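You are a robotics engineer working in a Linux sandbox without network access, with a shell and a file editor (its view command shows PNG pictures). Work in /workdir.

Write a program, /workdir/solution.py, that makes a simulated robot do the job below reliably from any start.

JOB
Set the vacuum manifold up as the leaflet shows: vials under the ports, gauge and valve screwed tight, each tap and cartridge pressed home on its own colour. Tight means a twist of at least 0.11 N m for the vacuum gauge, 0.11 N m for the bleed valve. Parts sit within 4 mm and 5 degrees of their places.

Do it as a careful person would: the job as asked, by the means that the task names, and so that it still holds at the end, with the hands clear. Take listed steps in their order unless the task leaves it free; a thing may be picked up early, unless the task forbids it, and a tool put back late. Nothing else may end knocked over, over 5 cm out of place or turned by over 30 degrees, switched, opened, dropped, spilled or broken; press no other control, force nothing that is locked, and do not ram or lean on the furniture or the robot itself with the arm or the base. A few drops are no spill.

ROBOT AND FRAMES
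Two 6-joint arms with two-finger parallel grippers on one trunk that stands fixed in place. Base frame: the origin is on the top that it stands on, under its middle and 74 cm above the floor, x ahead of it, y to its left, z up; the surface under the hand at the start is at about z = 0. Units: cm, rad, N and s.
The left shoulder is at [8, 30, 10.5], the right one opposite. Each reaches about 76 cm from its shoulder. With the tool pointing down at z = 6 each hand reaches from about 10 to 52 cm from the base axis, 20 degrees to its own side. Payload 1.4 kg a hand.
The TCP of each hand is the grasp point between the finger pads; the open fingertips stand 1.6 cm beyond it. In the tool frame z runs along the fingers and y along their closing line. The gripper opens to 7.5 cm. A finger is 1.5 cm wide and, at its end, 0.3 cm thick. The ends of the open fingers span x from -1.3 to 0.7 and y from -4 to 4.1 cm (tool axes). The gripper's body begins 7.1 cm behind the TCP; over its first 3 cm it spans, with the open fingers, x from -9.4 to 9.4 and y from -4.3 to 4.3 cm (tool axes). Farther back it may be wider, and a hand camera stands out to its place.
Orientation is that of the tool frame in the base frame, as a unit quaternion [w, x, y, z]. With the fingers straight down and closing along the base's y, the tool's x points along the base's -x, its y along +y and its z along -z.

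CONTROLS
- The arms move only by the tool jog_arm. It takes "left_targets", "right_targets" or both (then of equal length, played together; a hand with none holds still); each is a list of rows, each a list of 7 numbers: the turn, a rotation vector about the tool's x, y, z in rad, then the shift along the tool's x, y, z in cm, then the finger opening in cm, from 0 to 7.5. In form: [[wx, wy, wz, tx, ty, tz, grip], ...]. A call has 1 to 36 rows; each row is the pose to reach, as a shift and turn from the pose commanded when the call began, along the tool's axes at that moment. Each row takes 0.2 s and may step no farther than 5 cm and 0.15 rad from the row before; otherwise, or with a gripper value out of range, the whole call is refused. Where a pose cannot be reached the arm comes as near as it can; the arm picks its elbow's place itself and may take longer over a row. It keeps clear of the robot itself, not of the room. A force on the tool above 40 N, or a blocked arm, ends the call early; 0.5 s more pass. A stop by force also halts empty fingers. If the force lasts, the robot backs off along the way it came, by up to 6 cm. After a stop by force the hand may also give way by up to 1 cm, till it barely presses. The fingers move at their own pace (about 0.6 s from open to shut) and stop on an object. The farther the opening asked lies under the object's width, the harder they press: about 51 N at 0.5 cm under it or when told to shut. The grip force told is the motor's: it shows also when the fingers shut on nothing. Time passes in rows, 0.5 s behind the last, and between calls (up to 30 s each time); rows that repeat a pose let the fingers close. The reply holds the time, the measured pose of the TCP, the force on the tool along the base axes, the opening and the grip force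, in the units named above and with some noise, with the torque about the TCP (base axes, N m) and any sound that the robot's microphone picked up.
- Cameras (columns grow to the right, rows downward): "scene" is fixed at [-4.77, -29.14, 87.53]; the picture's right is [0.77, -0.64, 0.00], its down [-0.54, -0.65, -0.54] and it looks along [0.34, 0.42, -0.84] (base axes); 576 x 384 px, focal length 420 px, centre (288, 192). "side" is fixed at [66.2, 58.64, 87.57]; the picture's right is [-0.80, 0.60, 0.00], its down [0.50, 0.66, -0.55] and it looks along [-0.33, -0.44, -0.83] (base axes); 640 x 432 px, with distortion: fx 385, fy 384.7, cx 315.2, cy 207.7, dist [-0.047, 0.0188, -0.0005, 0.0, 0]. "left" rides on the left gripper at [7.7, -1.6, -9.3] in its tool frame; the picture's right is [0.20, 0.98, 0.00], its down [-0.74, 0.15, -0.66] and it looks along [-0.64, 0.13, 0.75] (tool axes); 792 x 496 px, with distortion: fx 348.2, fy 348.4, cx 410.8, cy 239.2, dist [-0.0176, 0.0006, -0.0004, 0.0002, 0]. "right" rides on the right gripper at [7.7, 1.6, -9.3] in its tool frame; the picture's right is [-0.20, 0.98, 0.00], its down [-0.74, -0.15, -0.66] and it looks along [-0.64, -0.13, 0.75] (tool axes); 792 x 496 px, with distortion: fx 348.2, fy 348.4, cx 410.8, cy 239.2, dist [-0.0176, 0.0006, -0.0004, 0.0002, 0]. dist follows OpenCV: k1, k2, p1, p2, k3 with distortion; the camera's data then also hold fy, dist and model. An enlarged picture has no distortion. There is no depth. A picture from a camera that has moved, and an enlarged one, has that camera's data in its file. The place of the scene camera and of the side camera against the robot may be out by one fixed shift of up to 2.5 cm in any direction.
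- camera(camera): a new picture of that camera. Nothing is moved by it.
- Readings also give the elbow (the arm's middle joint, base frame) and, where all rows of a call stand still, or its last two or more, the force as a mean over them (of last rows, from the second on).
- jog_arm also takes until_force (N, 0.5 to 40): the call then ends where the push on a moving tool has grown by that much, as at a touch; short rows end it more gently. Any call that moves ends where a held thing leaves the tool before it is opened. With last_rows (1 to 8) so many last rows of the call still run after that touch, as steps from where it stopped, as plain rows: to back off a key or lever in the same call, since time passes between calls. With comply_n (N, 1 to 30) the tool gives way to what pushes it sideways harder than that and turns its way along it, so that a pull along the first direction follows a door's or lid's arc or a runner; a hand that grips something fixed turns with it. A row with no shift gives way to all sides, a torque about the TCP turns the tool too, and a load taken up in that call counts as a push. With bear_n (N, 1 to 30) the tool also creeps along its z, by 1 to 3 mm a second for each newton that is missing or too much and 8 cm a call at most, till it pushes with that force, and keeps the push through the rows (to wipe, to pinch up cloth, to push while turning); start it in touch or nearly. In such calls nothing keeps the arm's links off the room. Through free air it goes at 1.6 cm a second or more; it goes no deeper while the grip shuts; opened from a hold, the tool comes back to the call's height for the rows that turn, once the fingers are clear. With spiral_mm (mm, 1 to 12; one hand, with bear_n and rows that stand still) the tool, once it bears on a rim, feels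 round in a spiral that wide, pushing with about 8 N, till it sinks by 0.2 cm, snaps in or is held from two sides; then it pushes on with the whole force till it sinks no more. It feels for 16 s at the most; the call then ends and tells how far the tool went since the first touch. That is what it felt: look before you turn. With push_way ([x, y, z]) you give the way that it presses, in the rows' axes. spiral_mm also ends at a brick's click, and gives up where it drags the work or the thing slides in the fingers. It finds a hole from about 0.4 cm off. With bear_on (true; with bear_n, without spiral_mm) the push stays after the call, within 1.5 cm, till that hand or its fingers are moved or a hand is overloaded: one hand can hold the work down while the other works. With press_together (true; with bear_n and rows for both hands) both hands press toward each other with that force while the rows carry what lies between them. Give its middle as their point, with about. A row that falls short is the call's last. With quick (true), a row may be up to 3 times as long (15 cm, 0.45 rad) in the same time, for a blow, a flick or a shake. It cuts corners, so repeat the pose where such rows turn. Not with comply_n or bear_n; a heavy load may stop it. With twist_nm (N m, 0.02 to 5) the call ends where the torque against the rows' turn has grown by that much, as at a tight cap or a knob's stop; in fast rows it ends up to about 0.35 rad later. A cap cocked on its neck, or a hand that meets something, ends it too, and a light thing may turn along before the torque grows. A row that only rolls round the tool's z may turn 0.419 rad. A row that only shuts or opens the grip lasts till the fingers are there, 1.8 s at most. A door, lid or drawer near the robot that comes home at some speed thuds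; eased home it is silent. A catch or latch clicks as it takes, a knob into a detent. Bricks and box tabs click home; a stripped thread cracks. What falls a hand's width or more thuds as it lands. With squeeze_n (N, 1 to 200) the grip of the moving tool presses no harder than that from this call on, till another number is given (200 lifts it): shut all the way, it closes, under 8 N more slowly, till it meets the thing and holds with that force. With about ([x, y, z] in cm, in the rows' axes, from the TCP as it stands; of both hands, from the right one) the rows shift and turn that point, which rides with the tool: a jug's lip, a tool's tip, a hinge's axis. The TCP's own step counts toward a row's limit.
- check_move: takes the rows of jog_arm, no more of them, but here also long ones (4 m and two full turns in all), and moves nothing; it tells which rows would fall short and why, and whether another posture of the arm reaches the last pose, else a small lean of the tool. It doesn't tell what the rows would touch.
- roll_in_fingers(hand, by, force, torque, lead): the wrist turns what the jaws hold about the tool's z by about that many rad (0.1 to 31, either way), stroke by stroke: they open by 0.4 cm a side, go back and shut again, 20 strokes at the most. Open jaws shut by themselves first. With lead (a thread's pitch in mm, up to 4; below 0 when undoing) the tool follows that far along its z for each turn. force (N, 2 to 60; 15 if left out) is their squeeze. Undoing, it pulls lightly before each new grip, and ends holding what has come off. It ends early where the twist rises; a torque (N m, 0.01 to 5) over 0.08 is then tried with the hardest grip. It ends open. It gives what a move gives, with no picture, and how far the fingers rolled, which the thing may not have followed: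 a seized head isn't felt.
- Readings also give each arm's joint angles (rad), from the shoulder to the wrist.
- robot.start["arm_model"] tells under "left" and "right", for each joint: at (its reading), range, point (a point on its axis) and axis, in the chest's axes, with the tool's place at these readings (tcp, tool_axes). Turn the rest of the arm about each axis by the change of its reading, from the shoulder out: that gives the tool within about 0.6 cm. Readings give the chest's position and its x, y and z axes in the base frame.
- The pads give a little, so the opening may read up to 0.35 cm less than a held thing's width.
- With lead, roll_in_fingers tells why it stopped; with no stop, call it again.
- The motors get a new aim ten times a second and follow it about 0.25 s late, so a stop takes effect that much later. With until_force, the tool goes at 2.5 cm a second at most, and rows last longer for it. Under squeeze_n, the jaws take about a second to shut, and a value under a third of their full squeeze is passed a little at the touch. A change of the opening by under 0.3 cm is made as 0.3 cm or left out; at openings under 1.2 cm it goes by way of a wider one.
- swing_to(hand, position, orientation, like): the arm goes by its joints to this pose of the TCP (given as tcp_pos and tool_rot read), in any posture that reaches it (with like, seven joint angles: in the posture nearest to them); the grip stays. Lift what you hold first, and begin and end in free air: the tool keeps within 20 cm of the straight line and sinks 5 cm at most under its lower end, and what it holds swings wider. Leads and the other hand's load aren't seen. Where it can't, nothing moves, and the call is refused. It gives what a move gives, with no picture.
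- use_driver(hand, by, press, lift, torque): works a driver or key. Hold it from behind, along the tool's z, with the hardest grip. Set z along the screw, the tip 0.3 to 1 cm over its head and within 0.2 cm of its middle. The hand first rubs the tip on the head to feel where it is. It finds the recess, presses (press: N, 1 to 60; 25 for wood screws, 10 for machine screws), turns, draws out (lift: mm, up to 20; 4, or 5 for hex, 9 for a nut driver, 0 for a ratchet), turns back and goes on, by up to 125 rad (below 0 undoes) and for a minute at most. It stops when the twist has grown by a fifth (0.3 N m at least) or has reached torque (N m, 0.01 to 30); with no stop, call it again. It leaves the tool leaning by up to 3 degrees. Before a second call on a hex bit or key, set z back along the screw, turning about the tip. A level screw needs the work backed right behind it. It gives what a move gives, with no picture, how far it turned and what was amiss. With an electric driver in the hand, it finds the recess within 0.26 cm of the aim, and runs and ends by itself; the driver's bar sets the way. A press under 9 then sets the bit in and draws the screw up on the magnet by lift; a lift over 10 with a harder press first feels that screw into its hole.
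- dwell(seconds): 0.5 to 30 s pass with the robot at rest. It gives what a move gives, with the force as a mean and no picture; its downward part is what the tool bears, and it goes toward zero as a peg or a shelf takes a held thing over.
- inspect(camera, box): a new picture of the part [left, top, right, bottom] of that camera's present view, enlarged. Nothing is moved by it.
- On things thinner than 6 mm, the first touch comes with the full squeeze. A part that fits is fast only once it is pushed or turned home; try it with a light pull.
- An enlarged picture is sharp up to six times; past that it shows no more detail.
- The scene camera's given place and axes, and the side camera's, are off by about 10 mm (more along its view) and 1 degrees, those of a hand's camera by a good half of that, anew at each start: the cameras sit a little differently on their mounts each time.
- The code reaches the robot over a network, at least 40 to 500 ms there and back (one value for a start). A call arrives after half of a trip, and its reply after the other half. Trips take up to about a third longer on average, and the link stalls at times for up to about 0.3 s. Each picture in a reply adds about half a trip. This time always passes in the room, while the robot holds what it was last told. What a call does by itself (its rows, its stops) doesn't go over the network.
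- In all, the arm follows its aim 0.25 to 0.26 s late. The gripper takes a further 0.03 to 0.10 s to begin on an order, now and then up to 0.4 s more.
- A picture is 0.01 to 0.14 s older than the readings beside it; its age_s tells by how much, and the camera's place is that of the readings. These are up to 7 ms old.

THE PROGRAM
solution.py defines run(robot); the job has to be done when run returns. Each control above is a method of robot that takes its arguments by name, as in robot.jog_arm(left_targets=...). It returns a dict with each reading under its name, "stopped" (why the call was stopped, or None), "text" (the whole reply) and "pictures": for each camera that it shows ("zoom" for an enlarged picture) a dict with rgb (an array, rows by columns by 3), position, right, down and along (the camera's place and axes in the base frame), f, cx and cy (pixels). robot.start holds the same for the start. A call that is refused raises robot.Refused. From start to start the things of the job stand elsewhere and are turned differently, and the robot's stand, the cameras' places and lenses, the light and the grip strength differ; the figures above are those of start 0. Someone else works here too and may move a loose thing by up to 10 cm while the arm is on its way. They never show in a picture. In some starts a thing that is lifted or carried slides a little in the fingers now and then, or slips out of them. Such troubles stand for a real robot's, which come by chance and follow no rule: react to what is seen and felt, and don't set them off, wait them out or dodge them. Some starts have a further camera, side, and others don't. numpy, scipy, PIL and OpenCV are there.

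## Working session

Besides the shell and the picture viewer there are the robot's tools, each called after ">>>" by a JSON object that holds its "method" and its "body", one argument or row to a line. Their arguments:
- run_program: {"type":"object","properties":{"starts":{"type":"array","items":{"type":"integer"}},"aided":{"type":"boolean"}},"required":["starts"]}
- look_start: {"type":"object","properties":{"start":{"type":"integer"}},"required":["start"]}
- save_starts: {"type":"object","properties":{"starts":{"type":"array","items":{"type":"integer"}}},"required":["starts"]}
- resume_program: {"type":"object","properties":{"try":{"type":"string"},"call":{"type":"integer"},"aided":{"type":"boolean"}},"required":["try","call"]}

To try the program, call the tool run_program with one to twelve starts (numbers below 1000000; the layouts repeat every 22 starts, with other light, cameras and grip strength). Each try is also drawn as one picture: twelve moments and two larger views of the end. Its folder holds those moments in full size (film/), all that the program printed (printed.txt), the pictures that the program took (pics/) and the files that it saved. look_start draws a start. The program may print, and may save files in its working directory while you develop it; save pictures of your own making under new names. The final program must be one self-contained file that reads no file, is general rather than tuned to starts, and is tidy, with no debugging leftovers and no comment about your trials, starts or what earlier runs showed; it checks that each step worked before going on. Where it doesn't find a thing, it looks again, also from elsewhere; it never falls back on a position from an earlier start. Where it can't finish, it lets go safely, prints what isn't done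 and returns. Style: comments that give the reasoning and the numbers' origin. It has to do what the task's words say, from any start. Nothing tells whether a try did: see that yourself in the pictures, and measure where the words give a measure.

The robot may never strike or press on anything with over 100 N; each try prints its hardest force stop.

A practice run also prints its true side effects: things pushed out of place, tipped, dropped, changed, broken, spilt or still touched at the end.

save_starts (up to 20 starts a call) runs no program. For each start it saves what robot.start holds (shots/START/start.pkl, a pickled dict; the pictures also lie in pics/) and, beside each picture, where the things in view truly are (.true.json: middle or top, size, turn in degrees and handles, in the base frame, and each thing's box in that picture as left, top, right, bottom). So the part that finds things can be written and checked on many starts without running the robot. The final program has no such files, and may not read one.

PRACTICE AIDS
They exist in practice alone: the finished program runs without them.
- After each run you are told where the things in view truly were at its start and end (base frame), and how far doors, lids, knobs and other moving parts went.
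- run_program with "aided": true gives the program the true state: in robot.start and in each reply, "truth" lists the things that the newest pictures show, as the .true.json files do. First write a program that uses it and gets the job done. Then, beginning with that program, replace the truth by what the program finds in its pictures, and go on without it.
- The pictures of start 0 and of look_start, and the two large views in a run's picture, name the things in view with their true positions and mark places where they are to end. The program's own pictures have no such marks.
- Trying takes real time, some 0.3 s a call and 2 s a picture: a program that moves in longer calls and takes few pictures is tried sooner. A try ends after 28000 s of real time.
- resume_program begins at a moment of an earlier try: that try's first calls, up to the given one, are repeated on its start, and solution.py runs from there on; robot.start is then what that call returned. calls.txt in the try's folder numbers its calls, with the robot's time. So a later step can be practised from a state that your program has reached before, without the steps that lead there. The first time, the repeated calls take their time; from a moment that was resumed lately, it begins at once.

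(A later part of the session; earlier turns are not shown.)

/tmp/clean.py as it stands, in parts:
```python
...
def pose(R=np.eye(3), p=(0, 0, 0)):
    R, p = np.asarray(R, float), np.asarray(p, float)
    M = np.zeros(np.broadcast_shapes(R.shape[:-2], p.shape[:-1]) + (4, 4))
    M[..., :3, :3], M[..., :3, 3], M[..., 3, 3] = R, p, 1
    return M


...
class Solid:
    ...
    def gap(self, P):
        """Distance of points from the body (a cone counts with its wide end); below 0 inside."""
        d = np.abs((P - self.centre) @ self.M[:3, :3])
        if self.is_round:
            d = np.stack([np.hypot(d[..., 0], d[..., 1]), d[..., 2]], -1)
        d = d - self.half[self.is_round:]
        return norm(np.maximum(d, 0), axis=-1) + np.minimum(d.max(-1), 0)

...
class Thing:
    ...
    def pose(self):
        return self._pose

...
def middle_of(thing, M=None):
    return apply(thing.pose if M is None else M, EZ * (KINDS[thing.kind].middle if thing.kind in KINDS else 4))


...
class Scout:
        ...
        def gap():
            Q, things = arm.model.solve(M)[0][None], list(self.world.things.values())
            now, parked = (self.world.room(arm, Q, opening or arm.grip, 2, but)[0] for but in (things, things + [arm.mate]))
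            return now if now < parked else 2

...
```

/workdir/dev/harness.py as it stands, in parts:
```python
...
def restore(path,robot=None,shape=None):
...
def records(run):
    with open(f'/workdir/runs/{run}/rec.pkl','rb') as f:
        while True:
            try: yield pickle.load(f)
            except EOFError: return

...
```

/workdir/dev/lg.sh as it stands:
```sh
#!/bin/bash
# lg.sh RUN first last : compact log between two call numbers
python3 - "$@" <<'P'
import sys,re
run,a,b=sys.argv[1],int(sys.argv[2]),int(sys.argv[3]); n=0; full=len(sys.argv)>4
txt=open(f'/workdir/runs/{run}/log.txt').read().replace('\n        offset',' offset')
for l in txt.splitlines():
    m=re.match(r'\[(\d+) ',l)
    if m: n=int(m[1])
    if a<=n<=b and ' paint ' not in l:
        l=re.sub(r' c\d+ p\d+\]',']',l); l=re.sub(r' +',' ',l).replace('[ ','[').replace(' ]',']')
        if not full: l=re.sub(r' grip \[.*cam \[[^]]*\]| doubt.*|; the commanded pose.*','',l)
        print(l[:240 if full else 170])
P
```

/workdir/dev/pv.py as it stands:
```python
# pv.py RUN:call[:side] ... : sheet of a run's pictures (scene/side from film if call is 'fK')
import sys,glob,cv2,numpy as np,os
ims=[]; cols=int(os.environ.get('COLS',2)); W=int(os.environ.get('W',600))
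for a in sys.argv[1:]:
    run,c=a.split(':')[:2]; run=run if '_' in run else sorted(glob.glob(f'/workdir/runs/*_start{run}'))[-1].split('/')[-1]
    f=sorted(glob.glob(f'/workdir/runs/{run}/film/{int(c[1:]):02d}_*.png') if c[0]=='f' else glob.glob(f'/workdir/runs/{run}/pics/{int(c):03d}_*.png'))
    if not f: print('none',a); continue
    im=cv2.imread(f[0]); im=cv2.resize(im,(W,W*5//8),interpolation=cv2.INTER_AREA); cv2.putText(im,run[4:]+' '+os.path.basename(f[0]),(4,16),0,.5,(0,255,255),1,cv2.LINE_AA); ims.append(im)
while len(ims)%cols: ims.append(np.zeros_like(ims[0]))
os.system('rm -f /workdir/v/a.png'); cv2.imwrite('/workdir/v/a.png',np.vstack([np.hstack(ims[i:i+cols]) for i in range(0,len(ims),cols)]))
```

```bash
cd /workdir; dev/lg.sh 017_start69 70 310 | grep -v "post " | cut -c1-160 | head -70
```

```text
[72 t242] parts [('gauge', 0.53), ('green tap', 0.54), ('yellow cartridge', 0.45)] 3
[72 t242] missing ['unseen']
[72 t242] EFFORT 6.8 []
[72 t242] PLAN rack 7.7
[74 t260] take rack left slant 30 width 1.1 open 2.9 askew 0 score 0.68 164 moved [0. -0.13 -0.05] at [50.39 13.73 4.]
[79 t268] close on [0.08 0.12 0.15] [0.22 -0.14 0.53] spare 0.9
[84 t275] close on [-0.15 0.05 -0.37] [0. 0. 0.03] spare 0.9
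[85 t277] opening 0.0 want 1.1
[87 t280] TROUBLE the jaws have not shut on the rack as they should
[97 t309] big rack 0.64 763 (array([55.97, 21.06]), -155)
[97 t309] PLAN rack 7.8
[99 t322] take rack left slant 30 width 1.1 open 2.9 askew 0 score 0.7 164 moved [-0.13 -0. -0.02] at [55.98 21.09 3.88]
[104 t330] close on [-0.03 0.03 -0.85] [-0.08 0.02 -0.16] spare 0.9
[105 t332] opening 1.17 want 1.1
[107 t334] in hand 0.78 139 [0. -1.2 0.1 -0.22 -0.02 -0.02] opening 1.17
[107 t334] stage rack 20 cost 4.5 [33.39 6.58 4.] slope 1.0
[109 t342] in hand 0.76 137 [0.2 -0.1 -0.1 0.08 0. -0.08] opening 1.17
[112 t348] PLAN rack 3.1
[116 t362] take rack right slant 20 width 1.1 open 2.9 askew 0 score 0.8 166 moved [1.42 0.47 0.02] at [33.39 6.58 4.]
[123 t373] close on [0.02 -0.05 -0.47] [0.05 0.04 0.13] spare 0.9
[124 t374] opening 1.17 want 1.1
[126 t376] in hand 0.69 123 [-0.1 -0.7 -0.1 0.16 0.01 -0.11] opening 1.17
[129 t391] in hand 0.72 123 [-0.1 -0. 0. 0.06 0.01 -0.06] opening 1.17
[131 t391] measure part [0.71 0.33] tank [0. 0.68] offset [0.82 0.34 10.06] tilt [0.3 -0.2] yaw 0.4
[134 t393] measure part [0.75 0.] tank [0. 0.51] offset [0.15 -0.01 10.17] tilt [0.1 -0.3] yaw -0.3
[137 t401] in hand 0.75 123 [-0.1 0. -0.1 0.01 0. 0.] opening 1.17
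[137 t401] dip [-10.3 -4.8] reach 0.12 corners [-1.32 -1.15 -0.97 -0.8] at [0.3 0.06] 0.2 force [-1. -4.7 -6.]
[138 t403] sink 5.74 [-0.06 0.06 5.7] force [-1.4 0.8 -0.3]
[139 t405] sink 3.2 [-0.02 0.12 3.26] force [3.6 3.8 1.]
[140 t407] sink 0.76 [0. 0.18 0.69] force [0.4 -1.6 1.4]
[141 t408] sink 0 [0.26 0.37 0.12] force [0.8 1.3 4.3]
[146 t413] measure part [0.41 0.] tank [0.88 0.54] offset [0.1 -0.24 0.06] tilt [2.4 3.9] yaw 0.8
[146 t413] TROUBLE the rack does not sit in its place
[146 t413] PLAN rack 3.7
[150 t428] take rack right slant 20 width 4.29 open 6.1 askew 0 score 0.31 101 moved [0.05 0.09 0.] at [21.19 -12.48 4.75]
[150 t428] TROUBLE the rack is not where it was seen
[158 t444] big rack 0.68 678 (array([21.33, -12.42]), -14)
[158 t444] PLAN rack 4.5
[160 t456] take rack right slant 10 width 1.1 open 1.9 askew 0 score 0.88 153 moved [-0.09 0.03 -0.02] at [21.31 -12.51 4.72]
[165 t465] close on [-0.09 -0.13 0.07] [-0.05 -0.13 0.1] spare 0.6
[166 t466] opening 1.17 want 1.1
[168 t468] in hand 0.81 106 [0.5 0.1 -0.2 0.16 -0.07 -0.06] opening 1.17
[171 t476] in hand 0.81 106 [0.1 -0.5 0.1 0.02 -0.01 -0.] opening 1.17
[174 t478] measure part [0.79 0.54] tank [0. 0.84] offset [-0.27 0.35 9.99] tilt [0. -0.2] yaw -0.5
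[177 t485] in hand 0.79 106 [0.3 0.2 0.1 0.02 0.01 -0.03] opening 1.17
[177 t485] dip [-10.3 -4.8] reach 0.12 corners [-1.12 -0.96 -0.84 -0.69] at [0.17 -0.2] -0.3 force [-0.2 -4. -4.]
[178 t487] sink 5.9 [0.14 0.13 5.86] force [-1.9 0.9 1.2]
[179 t489] sink 3.36 [0.06 0.14 3.37] force [0.6 0.1 1.]
[180 t491] sink 0.87 [0.01 0.17 0.92] force [0.4 -0.2 0.]
[181 t493] sink 0 [0.18 0.42 0.21] force [-0.6 -0.8 2.5]
[186 t498] measure part [0.65 0.] tank [0.99 0.63] offset [0.2 -0.21 -0.35] tilt [-0.2 4.2] yaw 0.3
[186 t498] TROUBLE the rack does not sit in its place
[186 t498] PLAN rack 5.4
[190 t515] take rack left slant 30 width 1.1 open 2.3 askew 0 score 0.34 141 moved [-1.26 -0.52 -0.09] at [21.27 -12.45 4.39]
[190 t515] TROUBLE the rack is not where it was seen
[201 t557] big rack 0.63 616 (array([21.37, -12.52]), -13)
[201 t557] PLAN rack 5.6
[205 t581] take rack left slant 20 width 4.29 open 6.1 askew 0 score 0.76 196 moved [-1.22 -0.31 -0.02] at [21.35 -12.49 4.71]
[210 t589] close on [-0.21 -0. -0.4] [-0.05 0.06 -0.11] spare 0.9
[211 t590] opening 4.38 want 4.29
[213 t592] in hand 0.7 165 [0.5 -0.9 0.4 -0.02 0.01 0.03] opening 4.38
[215 t595] in hand 0.73 171 [-0.5 3.5 -0.4 0.24 0.02 0.58] opening 4.38
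[218 t598] measure part [0.72 0.] tank [0 0] offset [0.11 -0.26 9.2] tilt [0.9 -0.7] yaw 0.1
[221 t602] measure part [0.69 0.] tank [0.63 0.] offset [0.88 1.49 9.86] tilt [0.8 -0.] yaw 0.1
[224 t605] measure part [0.72 0.] tank [0 0] offset [-0.25 0.15 10.66] tilt [0. -1.3] yaw 0.0
[224 t605] TROUBLE the manifold is not where it was seen
[232 t635] big tank -1.0 0 (array([22.65, -9.8]), 165)
[240 t657] big tank 0.26 626 (array([42.31, -15.51]), 2)
[248 t676] TROUBLE the manifold was not found
[248 t676] PLAN rack 6.9
```

```bash
cd /workdir; dev/lg.sh 017_start69 248 310 | grep -v "post " | cut -c1-160 | head -20; cat dev/tv.py; python3 - <<'E'
import pickle,sys
sys.path[:0]=['/workdir/dev']
from harness import *
n=0;out=[]
for c,name,k,o,tag,aims in records('017_start69'):
    if 209<=c<=232: print(c,name[:7],k.get('camera',''),np.array(o.get('left_tcp_pos',0)),np.array(o.get('left_wrist_force',0)).round(),o.get('heard'))
E
cd dev; python tv.py 017_start69 146,186,205,218,221,224 3
```

```text
[248 t676] TROUBLE the manifold was not found
[248 t676] PLAN rack 6.9
[250 t684] take rack right slant 30 width 4.29 open 6.1 askew 0 score 0.2 191 moved [-1.14 2.23 0.13] at [20.13 -12.8 4.69]
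[250 t684] TROUBLE the rack is not where it was seen
[257 t709] big rack 0.27 563 (array([21.63, -11.62]), -14)
[265 t736] big rack 0.27 508 (array([21.16, 11.31]), -110)
[295 t830] big rack 0.18 457 (array([46.21, -45.48]), 90)
[304 t902] big rack 0.18 457 (array([46.21, -45.48]), 90)
# tv.py RUN first last [cols] : sheet of the traced fits of calls first..last
from sv import *
import c_shapes as C
def shape(name):
    w=name.split(); 
    if w[0] in COLOURS: return getattr(C,w[1]+'_shape')(COLOURS[w[0]])
    return getattr(C,w[0]+'_shape')()
def traces(run):
    with open(f'/workdir/runs/{run}/trace.pkl','rb') as f:
        while True:
            try: yield pickle.load(f)
            except EOFError: return
def pic(d): p=Picture.__new__(Picture); p.__dict__.update(d); return p
if __name__=='__main__':
    run=sys.argv[1]; want=[]
    for a in sys.argv[2].split(','): want+=range(int(a.split('-')[0]),int(a.split('-')[-1])+1)
    cols=int(sys.argv[3]) if len(sys.argv)>3 else 2; k=1.5/cols if cols>1 else 1; G={}
    for call,tag,d,items in traces(run):
        if call in want: G.setdefault(call,[pic(d),[],[]]); G[call][1]+=items; G[call][2].append(tag)
    ims=[]
    for call,(p,items,tags) in G.items():
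        im=cv2.resize(p.rgb[...,::-1],None,fx=k,fy=k,interpolation=cv2.INTER_AREA)
        for name,M in items if len(sys.argv)<5 else ():
            o=Outline(p,shape(name),M)
            if len(o.uv):
                off,ok=o.match(max(2,.1*o.scale))
                for u,g,f in zip(o.uv,ok,off): cv2.circle(im,tuple((u*k*16).round().astype(int).tolist()),14,(0,255,0) if g and abs(f)<max(1,.05*o.scale) else (255,0,255),-1,cv2.LINE_AA,4)
        ims.append(label(cv2.resize(im,(int(792*k),int(496*k))),f'{call} {p.side} '+'; '.join(tags)))
    os.system('rm -f /workdir/v/a.png'); sheet(ims,cols)
209 jog_arm  [ 21.19 -11.75   8.78] [-2.  4. -4.] None
210 jog_arm  [ 21.25 -11.9    9.02] [-3.  5. -4.] None
211 jog_arm  [ 21.29 -11.89   9.03] [-2.  5.  1.] None
212 jog_arm  [ 21.44 -11.82  12.36] [-4.  8. -5.] None
213 camera left 0 0 None
214 jog_arm  [ 22.58 -11.64  19.53] [-0. -0.  1.] None
215 camera left 0 0 None
216 jog_arm  [ 22.51 -11.63  19.22] [  4. -12.   5.] None
217 camera left 0 0 None
218 inspect right 0 0 None
219 jog_arm  [ 21.91 -11.43  20.23] [ 4. -6.  0.] None
220 camera left 0 0 None
221 inspect right 0 0 None
222 jog_arm  [ 20.28 -12.64  21.34] [ -4.  12. -10.] None
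223 camera left 0 0 None
224 inspect right 0 0 None
225 jog_arm  [ 20.39 -13.88  18.88] [ 0.  6. 21.] None
226 jog_arm  [ 21.22 -12.08  10.8 ] [ 0.  0. -0.] None
227 jog_arm  [ 21.3  -11.99  12.52] [-2.  6. -3.] None
228 jog_arm  [13.62 53.23 36.74] [1. 0. 4.] None
229 jog_arm  [13.52 53.11 36.62] [0. 2. 4.] None
230 camera right 0 0 None
231 jog_arm  [13.52 53.1  36.6 ] [-0.  2.  5.] None
232 camera right 0 0 None
```

View /workdir/v/a.png

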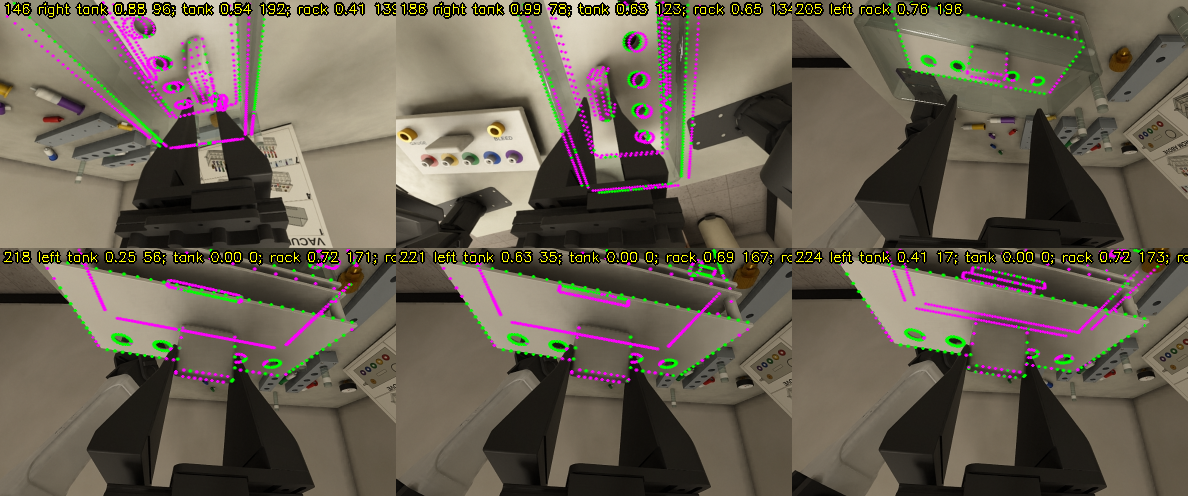

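```bash
cd /workdir; python3 - <<'E'
import sys
sys.path[:0]=['/workdir/dev']
from harness import *
n=0;out=[]
for c,name,k,o,tag,aims in records('017_start69'):
    if name in('camera','inspect'):
        n+=1
        if 216<=c<=260: out.append((c,n))
print(out)
f=sorted((x for x in glob.glob('/workdir/runs/017_start69/pics/*.png') if not x.split('/')[-1].startswith('000')),key=lambda x:int(x.split('/')[-1].split('_')[0]))
ims=[]
for c,n in out:
    if c in (218,221,224,230,232,236,240,252,255) or c>240 and len(ims)<12:
        im=cv2.resize(cv2.imread(f[n-1]),(396,248),interpolation=cv2.INTER_AREA); cv2.putText(im,str(c),(4,16),0,.5,(0,255,255),1); ims.append(im)
while len(ims)%3: ims.append(ims[0]*0)
os.system('rm -f /workdir/v/a.png'); cv2.imwrite('/workdir/v/a.png',np.vstack([np.hstack(ims[i:i+3]) for i in range(0,len(ims),3)]))
E
dev/lg.sh 017_start69 126 224 | grep "post "
```

```text
[(217, 70), (218, 71), (220, 72), (221, 73), (223, 74), (224, 75), (230, 76), (232, 77), (234, 78), (236, 79), (238, 80), (240, 81), (242, 82), (244, 83), (246, 84), (248, 85), (250, 86), (252, 87), (255, 88), (257, 89), (259, 90)]
[128 t391] post left 380 29 worth 0.75 far 38 up 0.47
[170 t476] post left 391 39 worth 0.8 far 32 up 0.47
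[214 t595] post right stays 108 1 worth 0.0 far 37 up 0.68
[218 t598] post right stays 150 1 worth 0.0 far 37 up 0.68
```

View /workdir/v/a.png

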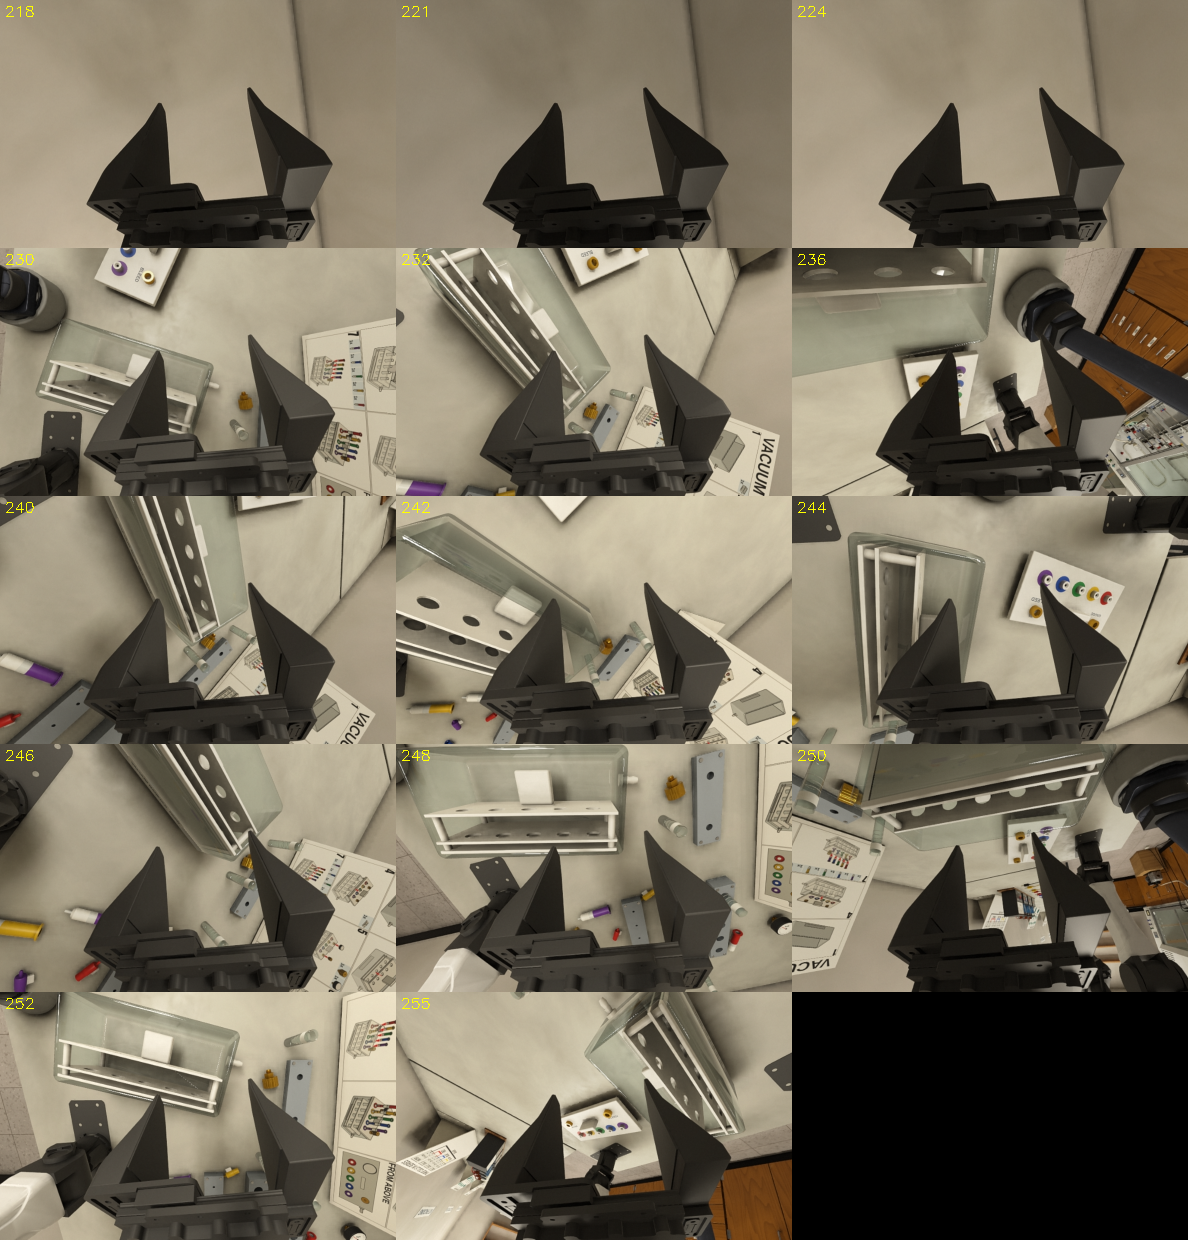

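```bash
cd /workdir; grep -n "purple cartridge\|TROUBLE\|SET cover\|HEMMED\|big " runs/017_start76/log.txt | cut -c1-170 | sed 's/ c[0-9]* p[0-9]*//' | head -32; cd dev; cat > t8.py <<'E'
from sv import *
from m_job import *
for f in ('survey',sorted(glob.glob('/workdir/runs/017_start76/s[0-9]*.pkl'),key=os.path.getmtime)[-1].split('/')[-1][:-4]):
    S=restore(f'/workdir/runs/017_start76/{f}.pkl'); p=S.cartridges[4]; M=p.pose if p.pose is not None else p.last_pose
    print(f,middle_of(p,M),M[:3,2].round(2),'tank',S.tank.pose[:2,3],S.holders.pose[:2,3],[round(float(s.gap(middle_of(p,M))),1) for s in S.holders.solids], min(s.gap(middle_of(p,M)) for s in S.tank.solids))
E
python t8.py; cd ..; ls runs/017_start76/film; COLS=2 W=620 python dev/pv.py 76:f0 76:f11 76:$(ls runs/017_start76/pics | grep png | sort -n | tail -1 | cut -d_ -f1) 76:$(ls runs/017_start76/pics | grep png | sort -n | tail -3 | head -1| cut -d_ -f1)
```

```text
1:[62 t144] big leaflet 0.32 435 (array([58.24, 15.43]), 0)
2:[67 t157] big leaflet 0.37 583 (array([58.21, 15.54]), 0)
3:[67 t157] big tank 0.53 1189 (array([24.89, 15.64]), 4)
4:[67 t157] big tank 0.54 1189 (array([24.89, 15.64]), 4)
5:[67 t157] big rack 0.56 768 (array([58.81, 49.43]), -2)
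6:[71 t176] big rack 0.53 1250 (array([58.81, 49.36]), -2)
26:[115 t271] TROUBLE the manifold is not where it was seen
27:[125 t300] big tank 0.61 529 (array([31.35, 14.8 ]), 4)
147:[336 t630] SET cover
383:[789 t1666] TROUBLE the jaws do not get round the yellow cartridge
492:[947 t1969] TROUBLE no grip on the purple cartridge
494:[958 t2016] TROUBLE no grip on the purple cartridge
496:[967 t2044] TROUBLE no grip on the purple cartridge
498:[977 t2080] TROUBLE no grip on the purple cartridge
500:[984 t2098] TROUBLE no grip on the purple cartridge
502:[991 t2118] TROUBLE no grip on the purple cartridge
504:[998 t2134] TROUBLE no grip on the purple cartridge
506:[1005 t2153] TROUBLE no grip on the purple cartridge
508:[1013 t2178] TROUBLE no grip on the purple cartridge
510:[1021 t2200] TROUBLE no grip on the purple cartridge
512:[1029 t2224] TROUBLE no grip on the purple cartridge
514:[1037 t2247] TROUBLE no grip on the purple cartridge
516:[1047 t2282] END ['purple cartridge']
survey [53.07 10.55  1.11] [ 0.98 -0.19  0.01] tank [24.89 15.64] [40.02 -6.34] [12.7, 6.1, 21.2, 6.1] 16.565439381469893
s1037 [53.25 10.69  0.95] [ 0.98 -0.2   0.03] tank [31.41 14.42] [40.02 -6.34] [13.0, 6.3, 21.4, 6.1] 10.356703810940456
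00_0s.png
01_60s.png
02_110s.png
03_216s.png
04_353s.png
05_491s.png
06_798s.png
07_1094s.png
08_1350s.png
09_1665s.png
10_1946s.png
11_2282s.png
```

View /workdir/v/a.png

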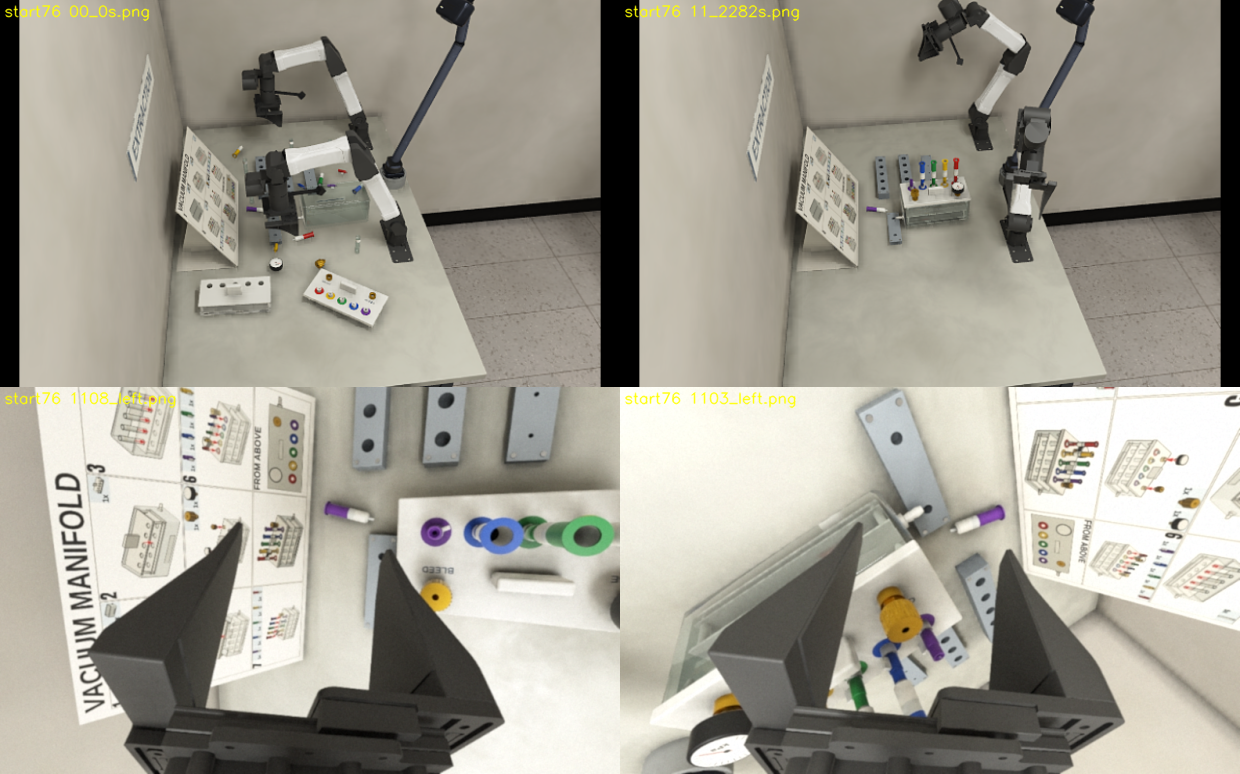

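```bash
cd /workdir; f(){ grep -n "$2" runs/017_start$1/log.txt | sed 's/ c[0-9]* p[0-9]*//' | cut -d: -f2- | cut -c1-${3:-150}; }; echo 75; f 75 "TROUBLE\|big \|SET" 90 | tail -32 | head -24; echo 77; f 77 "TROUBLE\|STOPPED\|valve\|EFFORT\|drawn" 200| head -24
```

```text
75
[62 t143] big leaflet 0.69 321 (array([58.47, 14.92]), -2)
[62 t143] big tank 0.73 848 (array([31.45, 14.1 ]), -90)
[62 t143] big rack 0.51 1041 (array([52.38, 52.99]), -64)
[68 t168] big rack 0.53 1486 (array([52.48, 53.03]), -64)
[98 t245] SET rack
[131 t300] SET vial 3
[157 t340] TROUBLE the manifold is not where it was seen
[166 t361] big rack 0.27 629 (array([31.82, 13.88]), -92)
[174 t379] big rack 0.22 1267 (array([31.94, 13.82]), -93)
[182 t399] TROUBLE the manifold was not found
[208 t451] TROUBLE the manifold is not where it was seen
[219 t482] big rack 0.2 735 (array([31.53, 13.81]), -91)
[227 t495] big rack 0.19 1179 (array([31.53, 13.81]), -90)
[235 t517] TROUBLE the manifold was not found
[253 t546] SET vial 1
[280 t602] SET vial 4
[309 t658] SET vial 5
[358 t916] SET vial 2
[382 t991] SET cover
[482 t1171] SET gauge
[601 t1372] SET valve
[646 t1436] SET purple tap
[671 t1475] SET red tap
[748 t1582] TROUBLE the blue tap does not go in
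77
[74 t206] EFFORT 10.3 [(np.float64(5.2), 'left', array([3.59, 0.24, 0.  ]))]
[83 t227]    drawn [ 3.26  0.23 -0.03] [ -8.3   1.6 -12.2] 0.7
[84 t228]    drawn [3.48 0.35 0.09] [ -5.7   0.8 -13.7] 0.7
[433 t1040] PLAN valve 25.2
[435 t1044] take valve right slant 120 width 1.5 open 2.3 askew 13 score 0.84 80 moved [0.07 0.08 0.06] at [51.69 -1.2   1.22]
[446 t1058] stage valve 40 cost 12.1 [23.33 -3.12  1.3 ] slope 0.0
[451 t1071] PLAN valve 10.8
[455 t1085] take valve left slant 42 width 2.64 open 4.4 askew 0 score 0.93 69 moved [ 0.23  0.23 -0.03] at [23.33 -3.12  1.3 ]
[463 t1095] stage valve 8 cost 15.6 [46.15 45.18  1.3 ] slope 0.0
[468 t1109] PLAN valve 13.8
[471 t1113] take valve left slant 42 width 2.64 open 4.4 askew 0 score 0.75 69 moved [ 0.2   0.05 -0.01] at [46.15 45.18  1.3 ]
[479 t1123] stage valve 16 cost 3.9 [46.91 31.34  1.89] slope 1.0
[484 t1136] PLAN valve 1.8
[487 t1144] take valve left slant 20 width 2.64 open 4.4 askew 0 score 1.0 76 moved [0.18 0.25 0.01] at [46.91 31.34  1.89]
[496 t1158] TROUBLE the jaws have not shut on the valve as they should
[496 t1158] PLAN valve 1.9
[498 t1161] take valve left slant 20 width 2.64 open 4.4 askew 0 score 0.0 75 moved [ 0.  0. -0.] at [47.1  31.59  1.89]
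[498 t1161] TROUBLE the valve is not where it was seen
[505 t1174] PLAN valve 30.5
[508 t1184] take valve left slant 55 width 2.64 open 4.4 askew 0 score 0.94 53 moved [-0.01 -0.02  0.03] at [47.53 37.01  1.22]
[523 t1203] stage valve 9 cost 20.8 [38.41 44.11  1.3 ] slope 0.0
[528 t1215] PLAN valve 19.8
[531 t1220] take valve left slant 42 width 2.64 open 4.4 askew 0 score 0.83 60 moved [-0.23  0.07 -0.07] at [38.41 44.11  1.3 ]
[536 t1228] stage valve 19 cost 3.8 [41.27 51.3   1.89] slope 1.0
```

```bash
cd /workdir; grep -n "purple tap" runs/017_start71/log.txt | sed 's/ c[0-9]* p[0-9]*//' | cut -d: -f2- | cut -c1-150; echo;  grep -n "purple tap\|TROUBLE" runs/017_start70/log.txt | sed 's/ c[0-9]* p[0-9]*//' | cut -d: -f2- | cut -c1-150; grep -c hindered runs/017*/log.txt | tr '\n' ' '
```

```text
[720 t1536] PLAN purple tap 8.0
[724 t1554] take purple tap left slant 48 width 1.12 open 3.9 askew 31 score 0.73 109 moved [0.   0.04 0.03] at [26.36 -8.54  0.51]
[775 t1643] PLAN purple tap 9.7
[777 t1651] take purple tap right slant 105 width 1.12 open 2.9 askew 0 score 0.94 71 moved [-0.03  0.09  0.03] at [26.25 -8.4   0.51]
[783 t1658] stage purple tap 30 cost 5.4 [ 21.6  -13.59   0.59] slope 0.0
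[788 t1667] PLAN purple tap 4.3
[791 t1683] take purple tap left slant 61 width 1.12 open 2.9 askew 0 score 0.91 87 moved [ 0.16 -0.08  0.01] at [ 21.6  -13.59   0.59]
[834 t1734] TROUBLE the purple tap does not go in
[834 t1734] stage purple tap 13 cost 5.7 [36.93 28.37  0.59] slope 0.0
[839 t1745] PLAN purple tap 4.4
[842 t1749] take purple tap left slant 48 width 1.12 open 2.9 askew 0 score 0.97 86 moved [ 0.01 -0.24  0.01] at [36.93 28.37  0.59]
[897 t1812] TROUBLE the purple tap does not go in
[897 t1812] stage purple tap 10 cost 7.7 [35.89 41.66  0.59] slope 0.0
[903 t1826] PLAN purple tap 6.2
[906 t1830] take purple tap left slant 48 width 1.12 open 2.9 askew 0 score 0.95 86 moved [ 0.2  -0.14  0.04] at [35.89 41.66  0.59]
[994 t1964] TROUBLE the purple tap does not go in
[997 t1966] stage purple tap 17 cost 5.8 [ 21.21 -16.37   0.59] slope 0.0
[1003 t1987] PLAN purple tap 4.3
[1007 t2000] take purple tap right slant 61 width 1.12 open 2.9 askew 0 score 0.9 39 moved [-2.05  0.72 -0.13] at [ 21.21 -16.37   0.59]
[1012 t2008] TROUBLE the jaws have not shut on the purple tap as they should
[1012 t2008] PLAN purple tap 6.5
[1014 t2010] take purple tap right slant 68 width 1.12 open 2.9 askew 0 score 0.95 76 moved [0.1  0.11 0.02] at [ 19.16 -15.65   0.46]
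[1045 t2055] SET purple tap

[617 t1287] TROUBLE the jaws do not get round the red tap
[660 t1359] PLAN purple tap 9.6
[663 t1365] take purple tap right slant 105 width 1.12 open 2.9 askew 0 score 0.9 100 moved [ 0.05 -0.06  0.  ] at [23.05 -1.34  0.51]
[668 t1372] stage purple tap 38 cost 4.7 [21.33 -7.68  0.59] slope 0.0
[673 t1383] PLAN purple tap 3.8
[676 t1396] take purple tap left slant 68 width 1.12 open 2.9 askew 0 score 0.97 72 moved [ 0.15 -0.2   0.03] at [21.33 -7.68  0.59]
[733 t1460] TROUBLE the purple tap does not go in
[750 t1484] SET purple tap
[754 t1492] TROUBLE the left arm stopped: short by 0.4 cm and 0.0 rad
[765 t1522] TROUBLE the left arm stopped: short by 1.1 cm and 0.017 rad
[778 t1544] TROUBLE the jaws have not shut on the blue tap as they should
[790 t1566] TROUBLE the jaws have not shut on the blue tap as they should
[793 t1576] TROUBLE the blue tap is not where it was seen
runs/017_start67/log.txt:0 runs/017_start68/log.txt:0 runs/017_start69/log.txt:0 runs/017_start70/log.txt:0 runs/017_start71/log.txt:2 runs/017_start72/log.txt:0 runs/017_start73/log.txt:1 runs/017_start74/log.txt:0 runs/017_start75/log.txt:0 runs/017_start76/log.txt:0 runs/017_start77/log.txt:0 
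```

```bash
cd /workdir; ls; wc -l src/*.py; free -m
```

```text
dev
dump.py
dump2.py
old
pics
runs
shots
solution.py
src
start0
tools_montage.py
v
   198 src/a_geom.py
   341 src/b_vision.py
   210 src/c_shapes.py
   165 src/d_calib.py
   168 src/e_world.py
   241 src/f_arm.py
   271 src/g_plan.py
   157 src/h_eyes.py
   355 src/i_find.py
   293 src/j_survey.py
   222 src/k_hands.py
   284 src/l_fit.py
   611 src/m_job.py
  3516 total
               total        used        free      shared  buff/cache   available
Mem:            3984         371        2998          13         859        3612
Swap:              0           0           0
```

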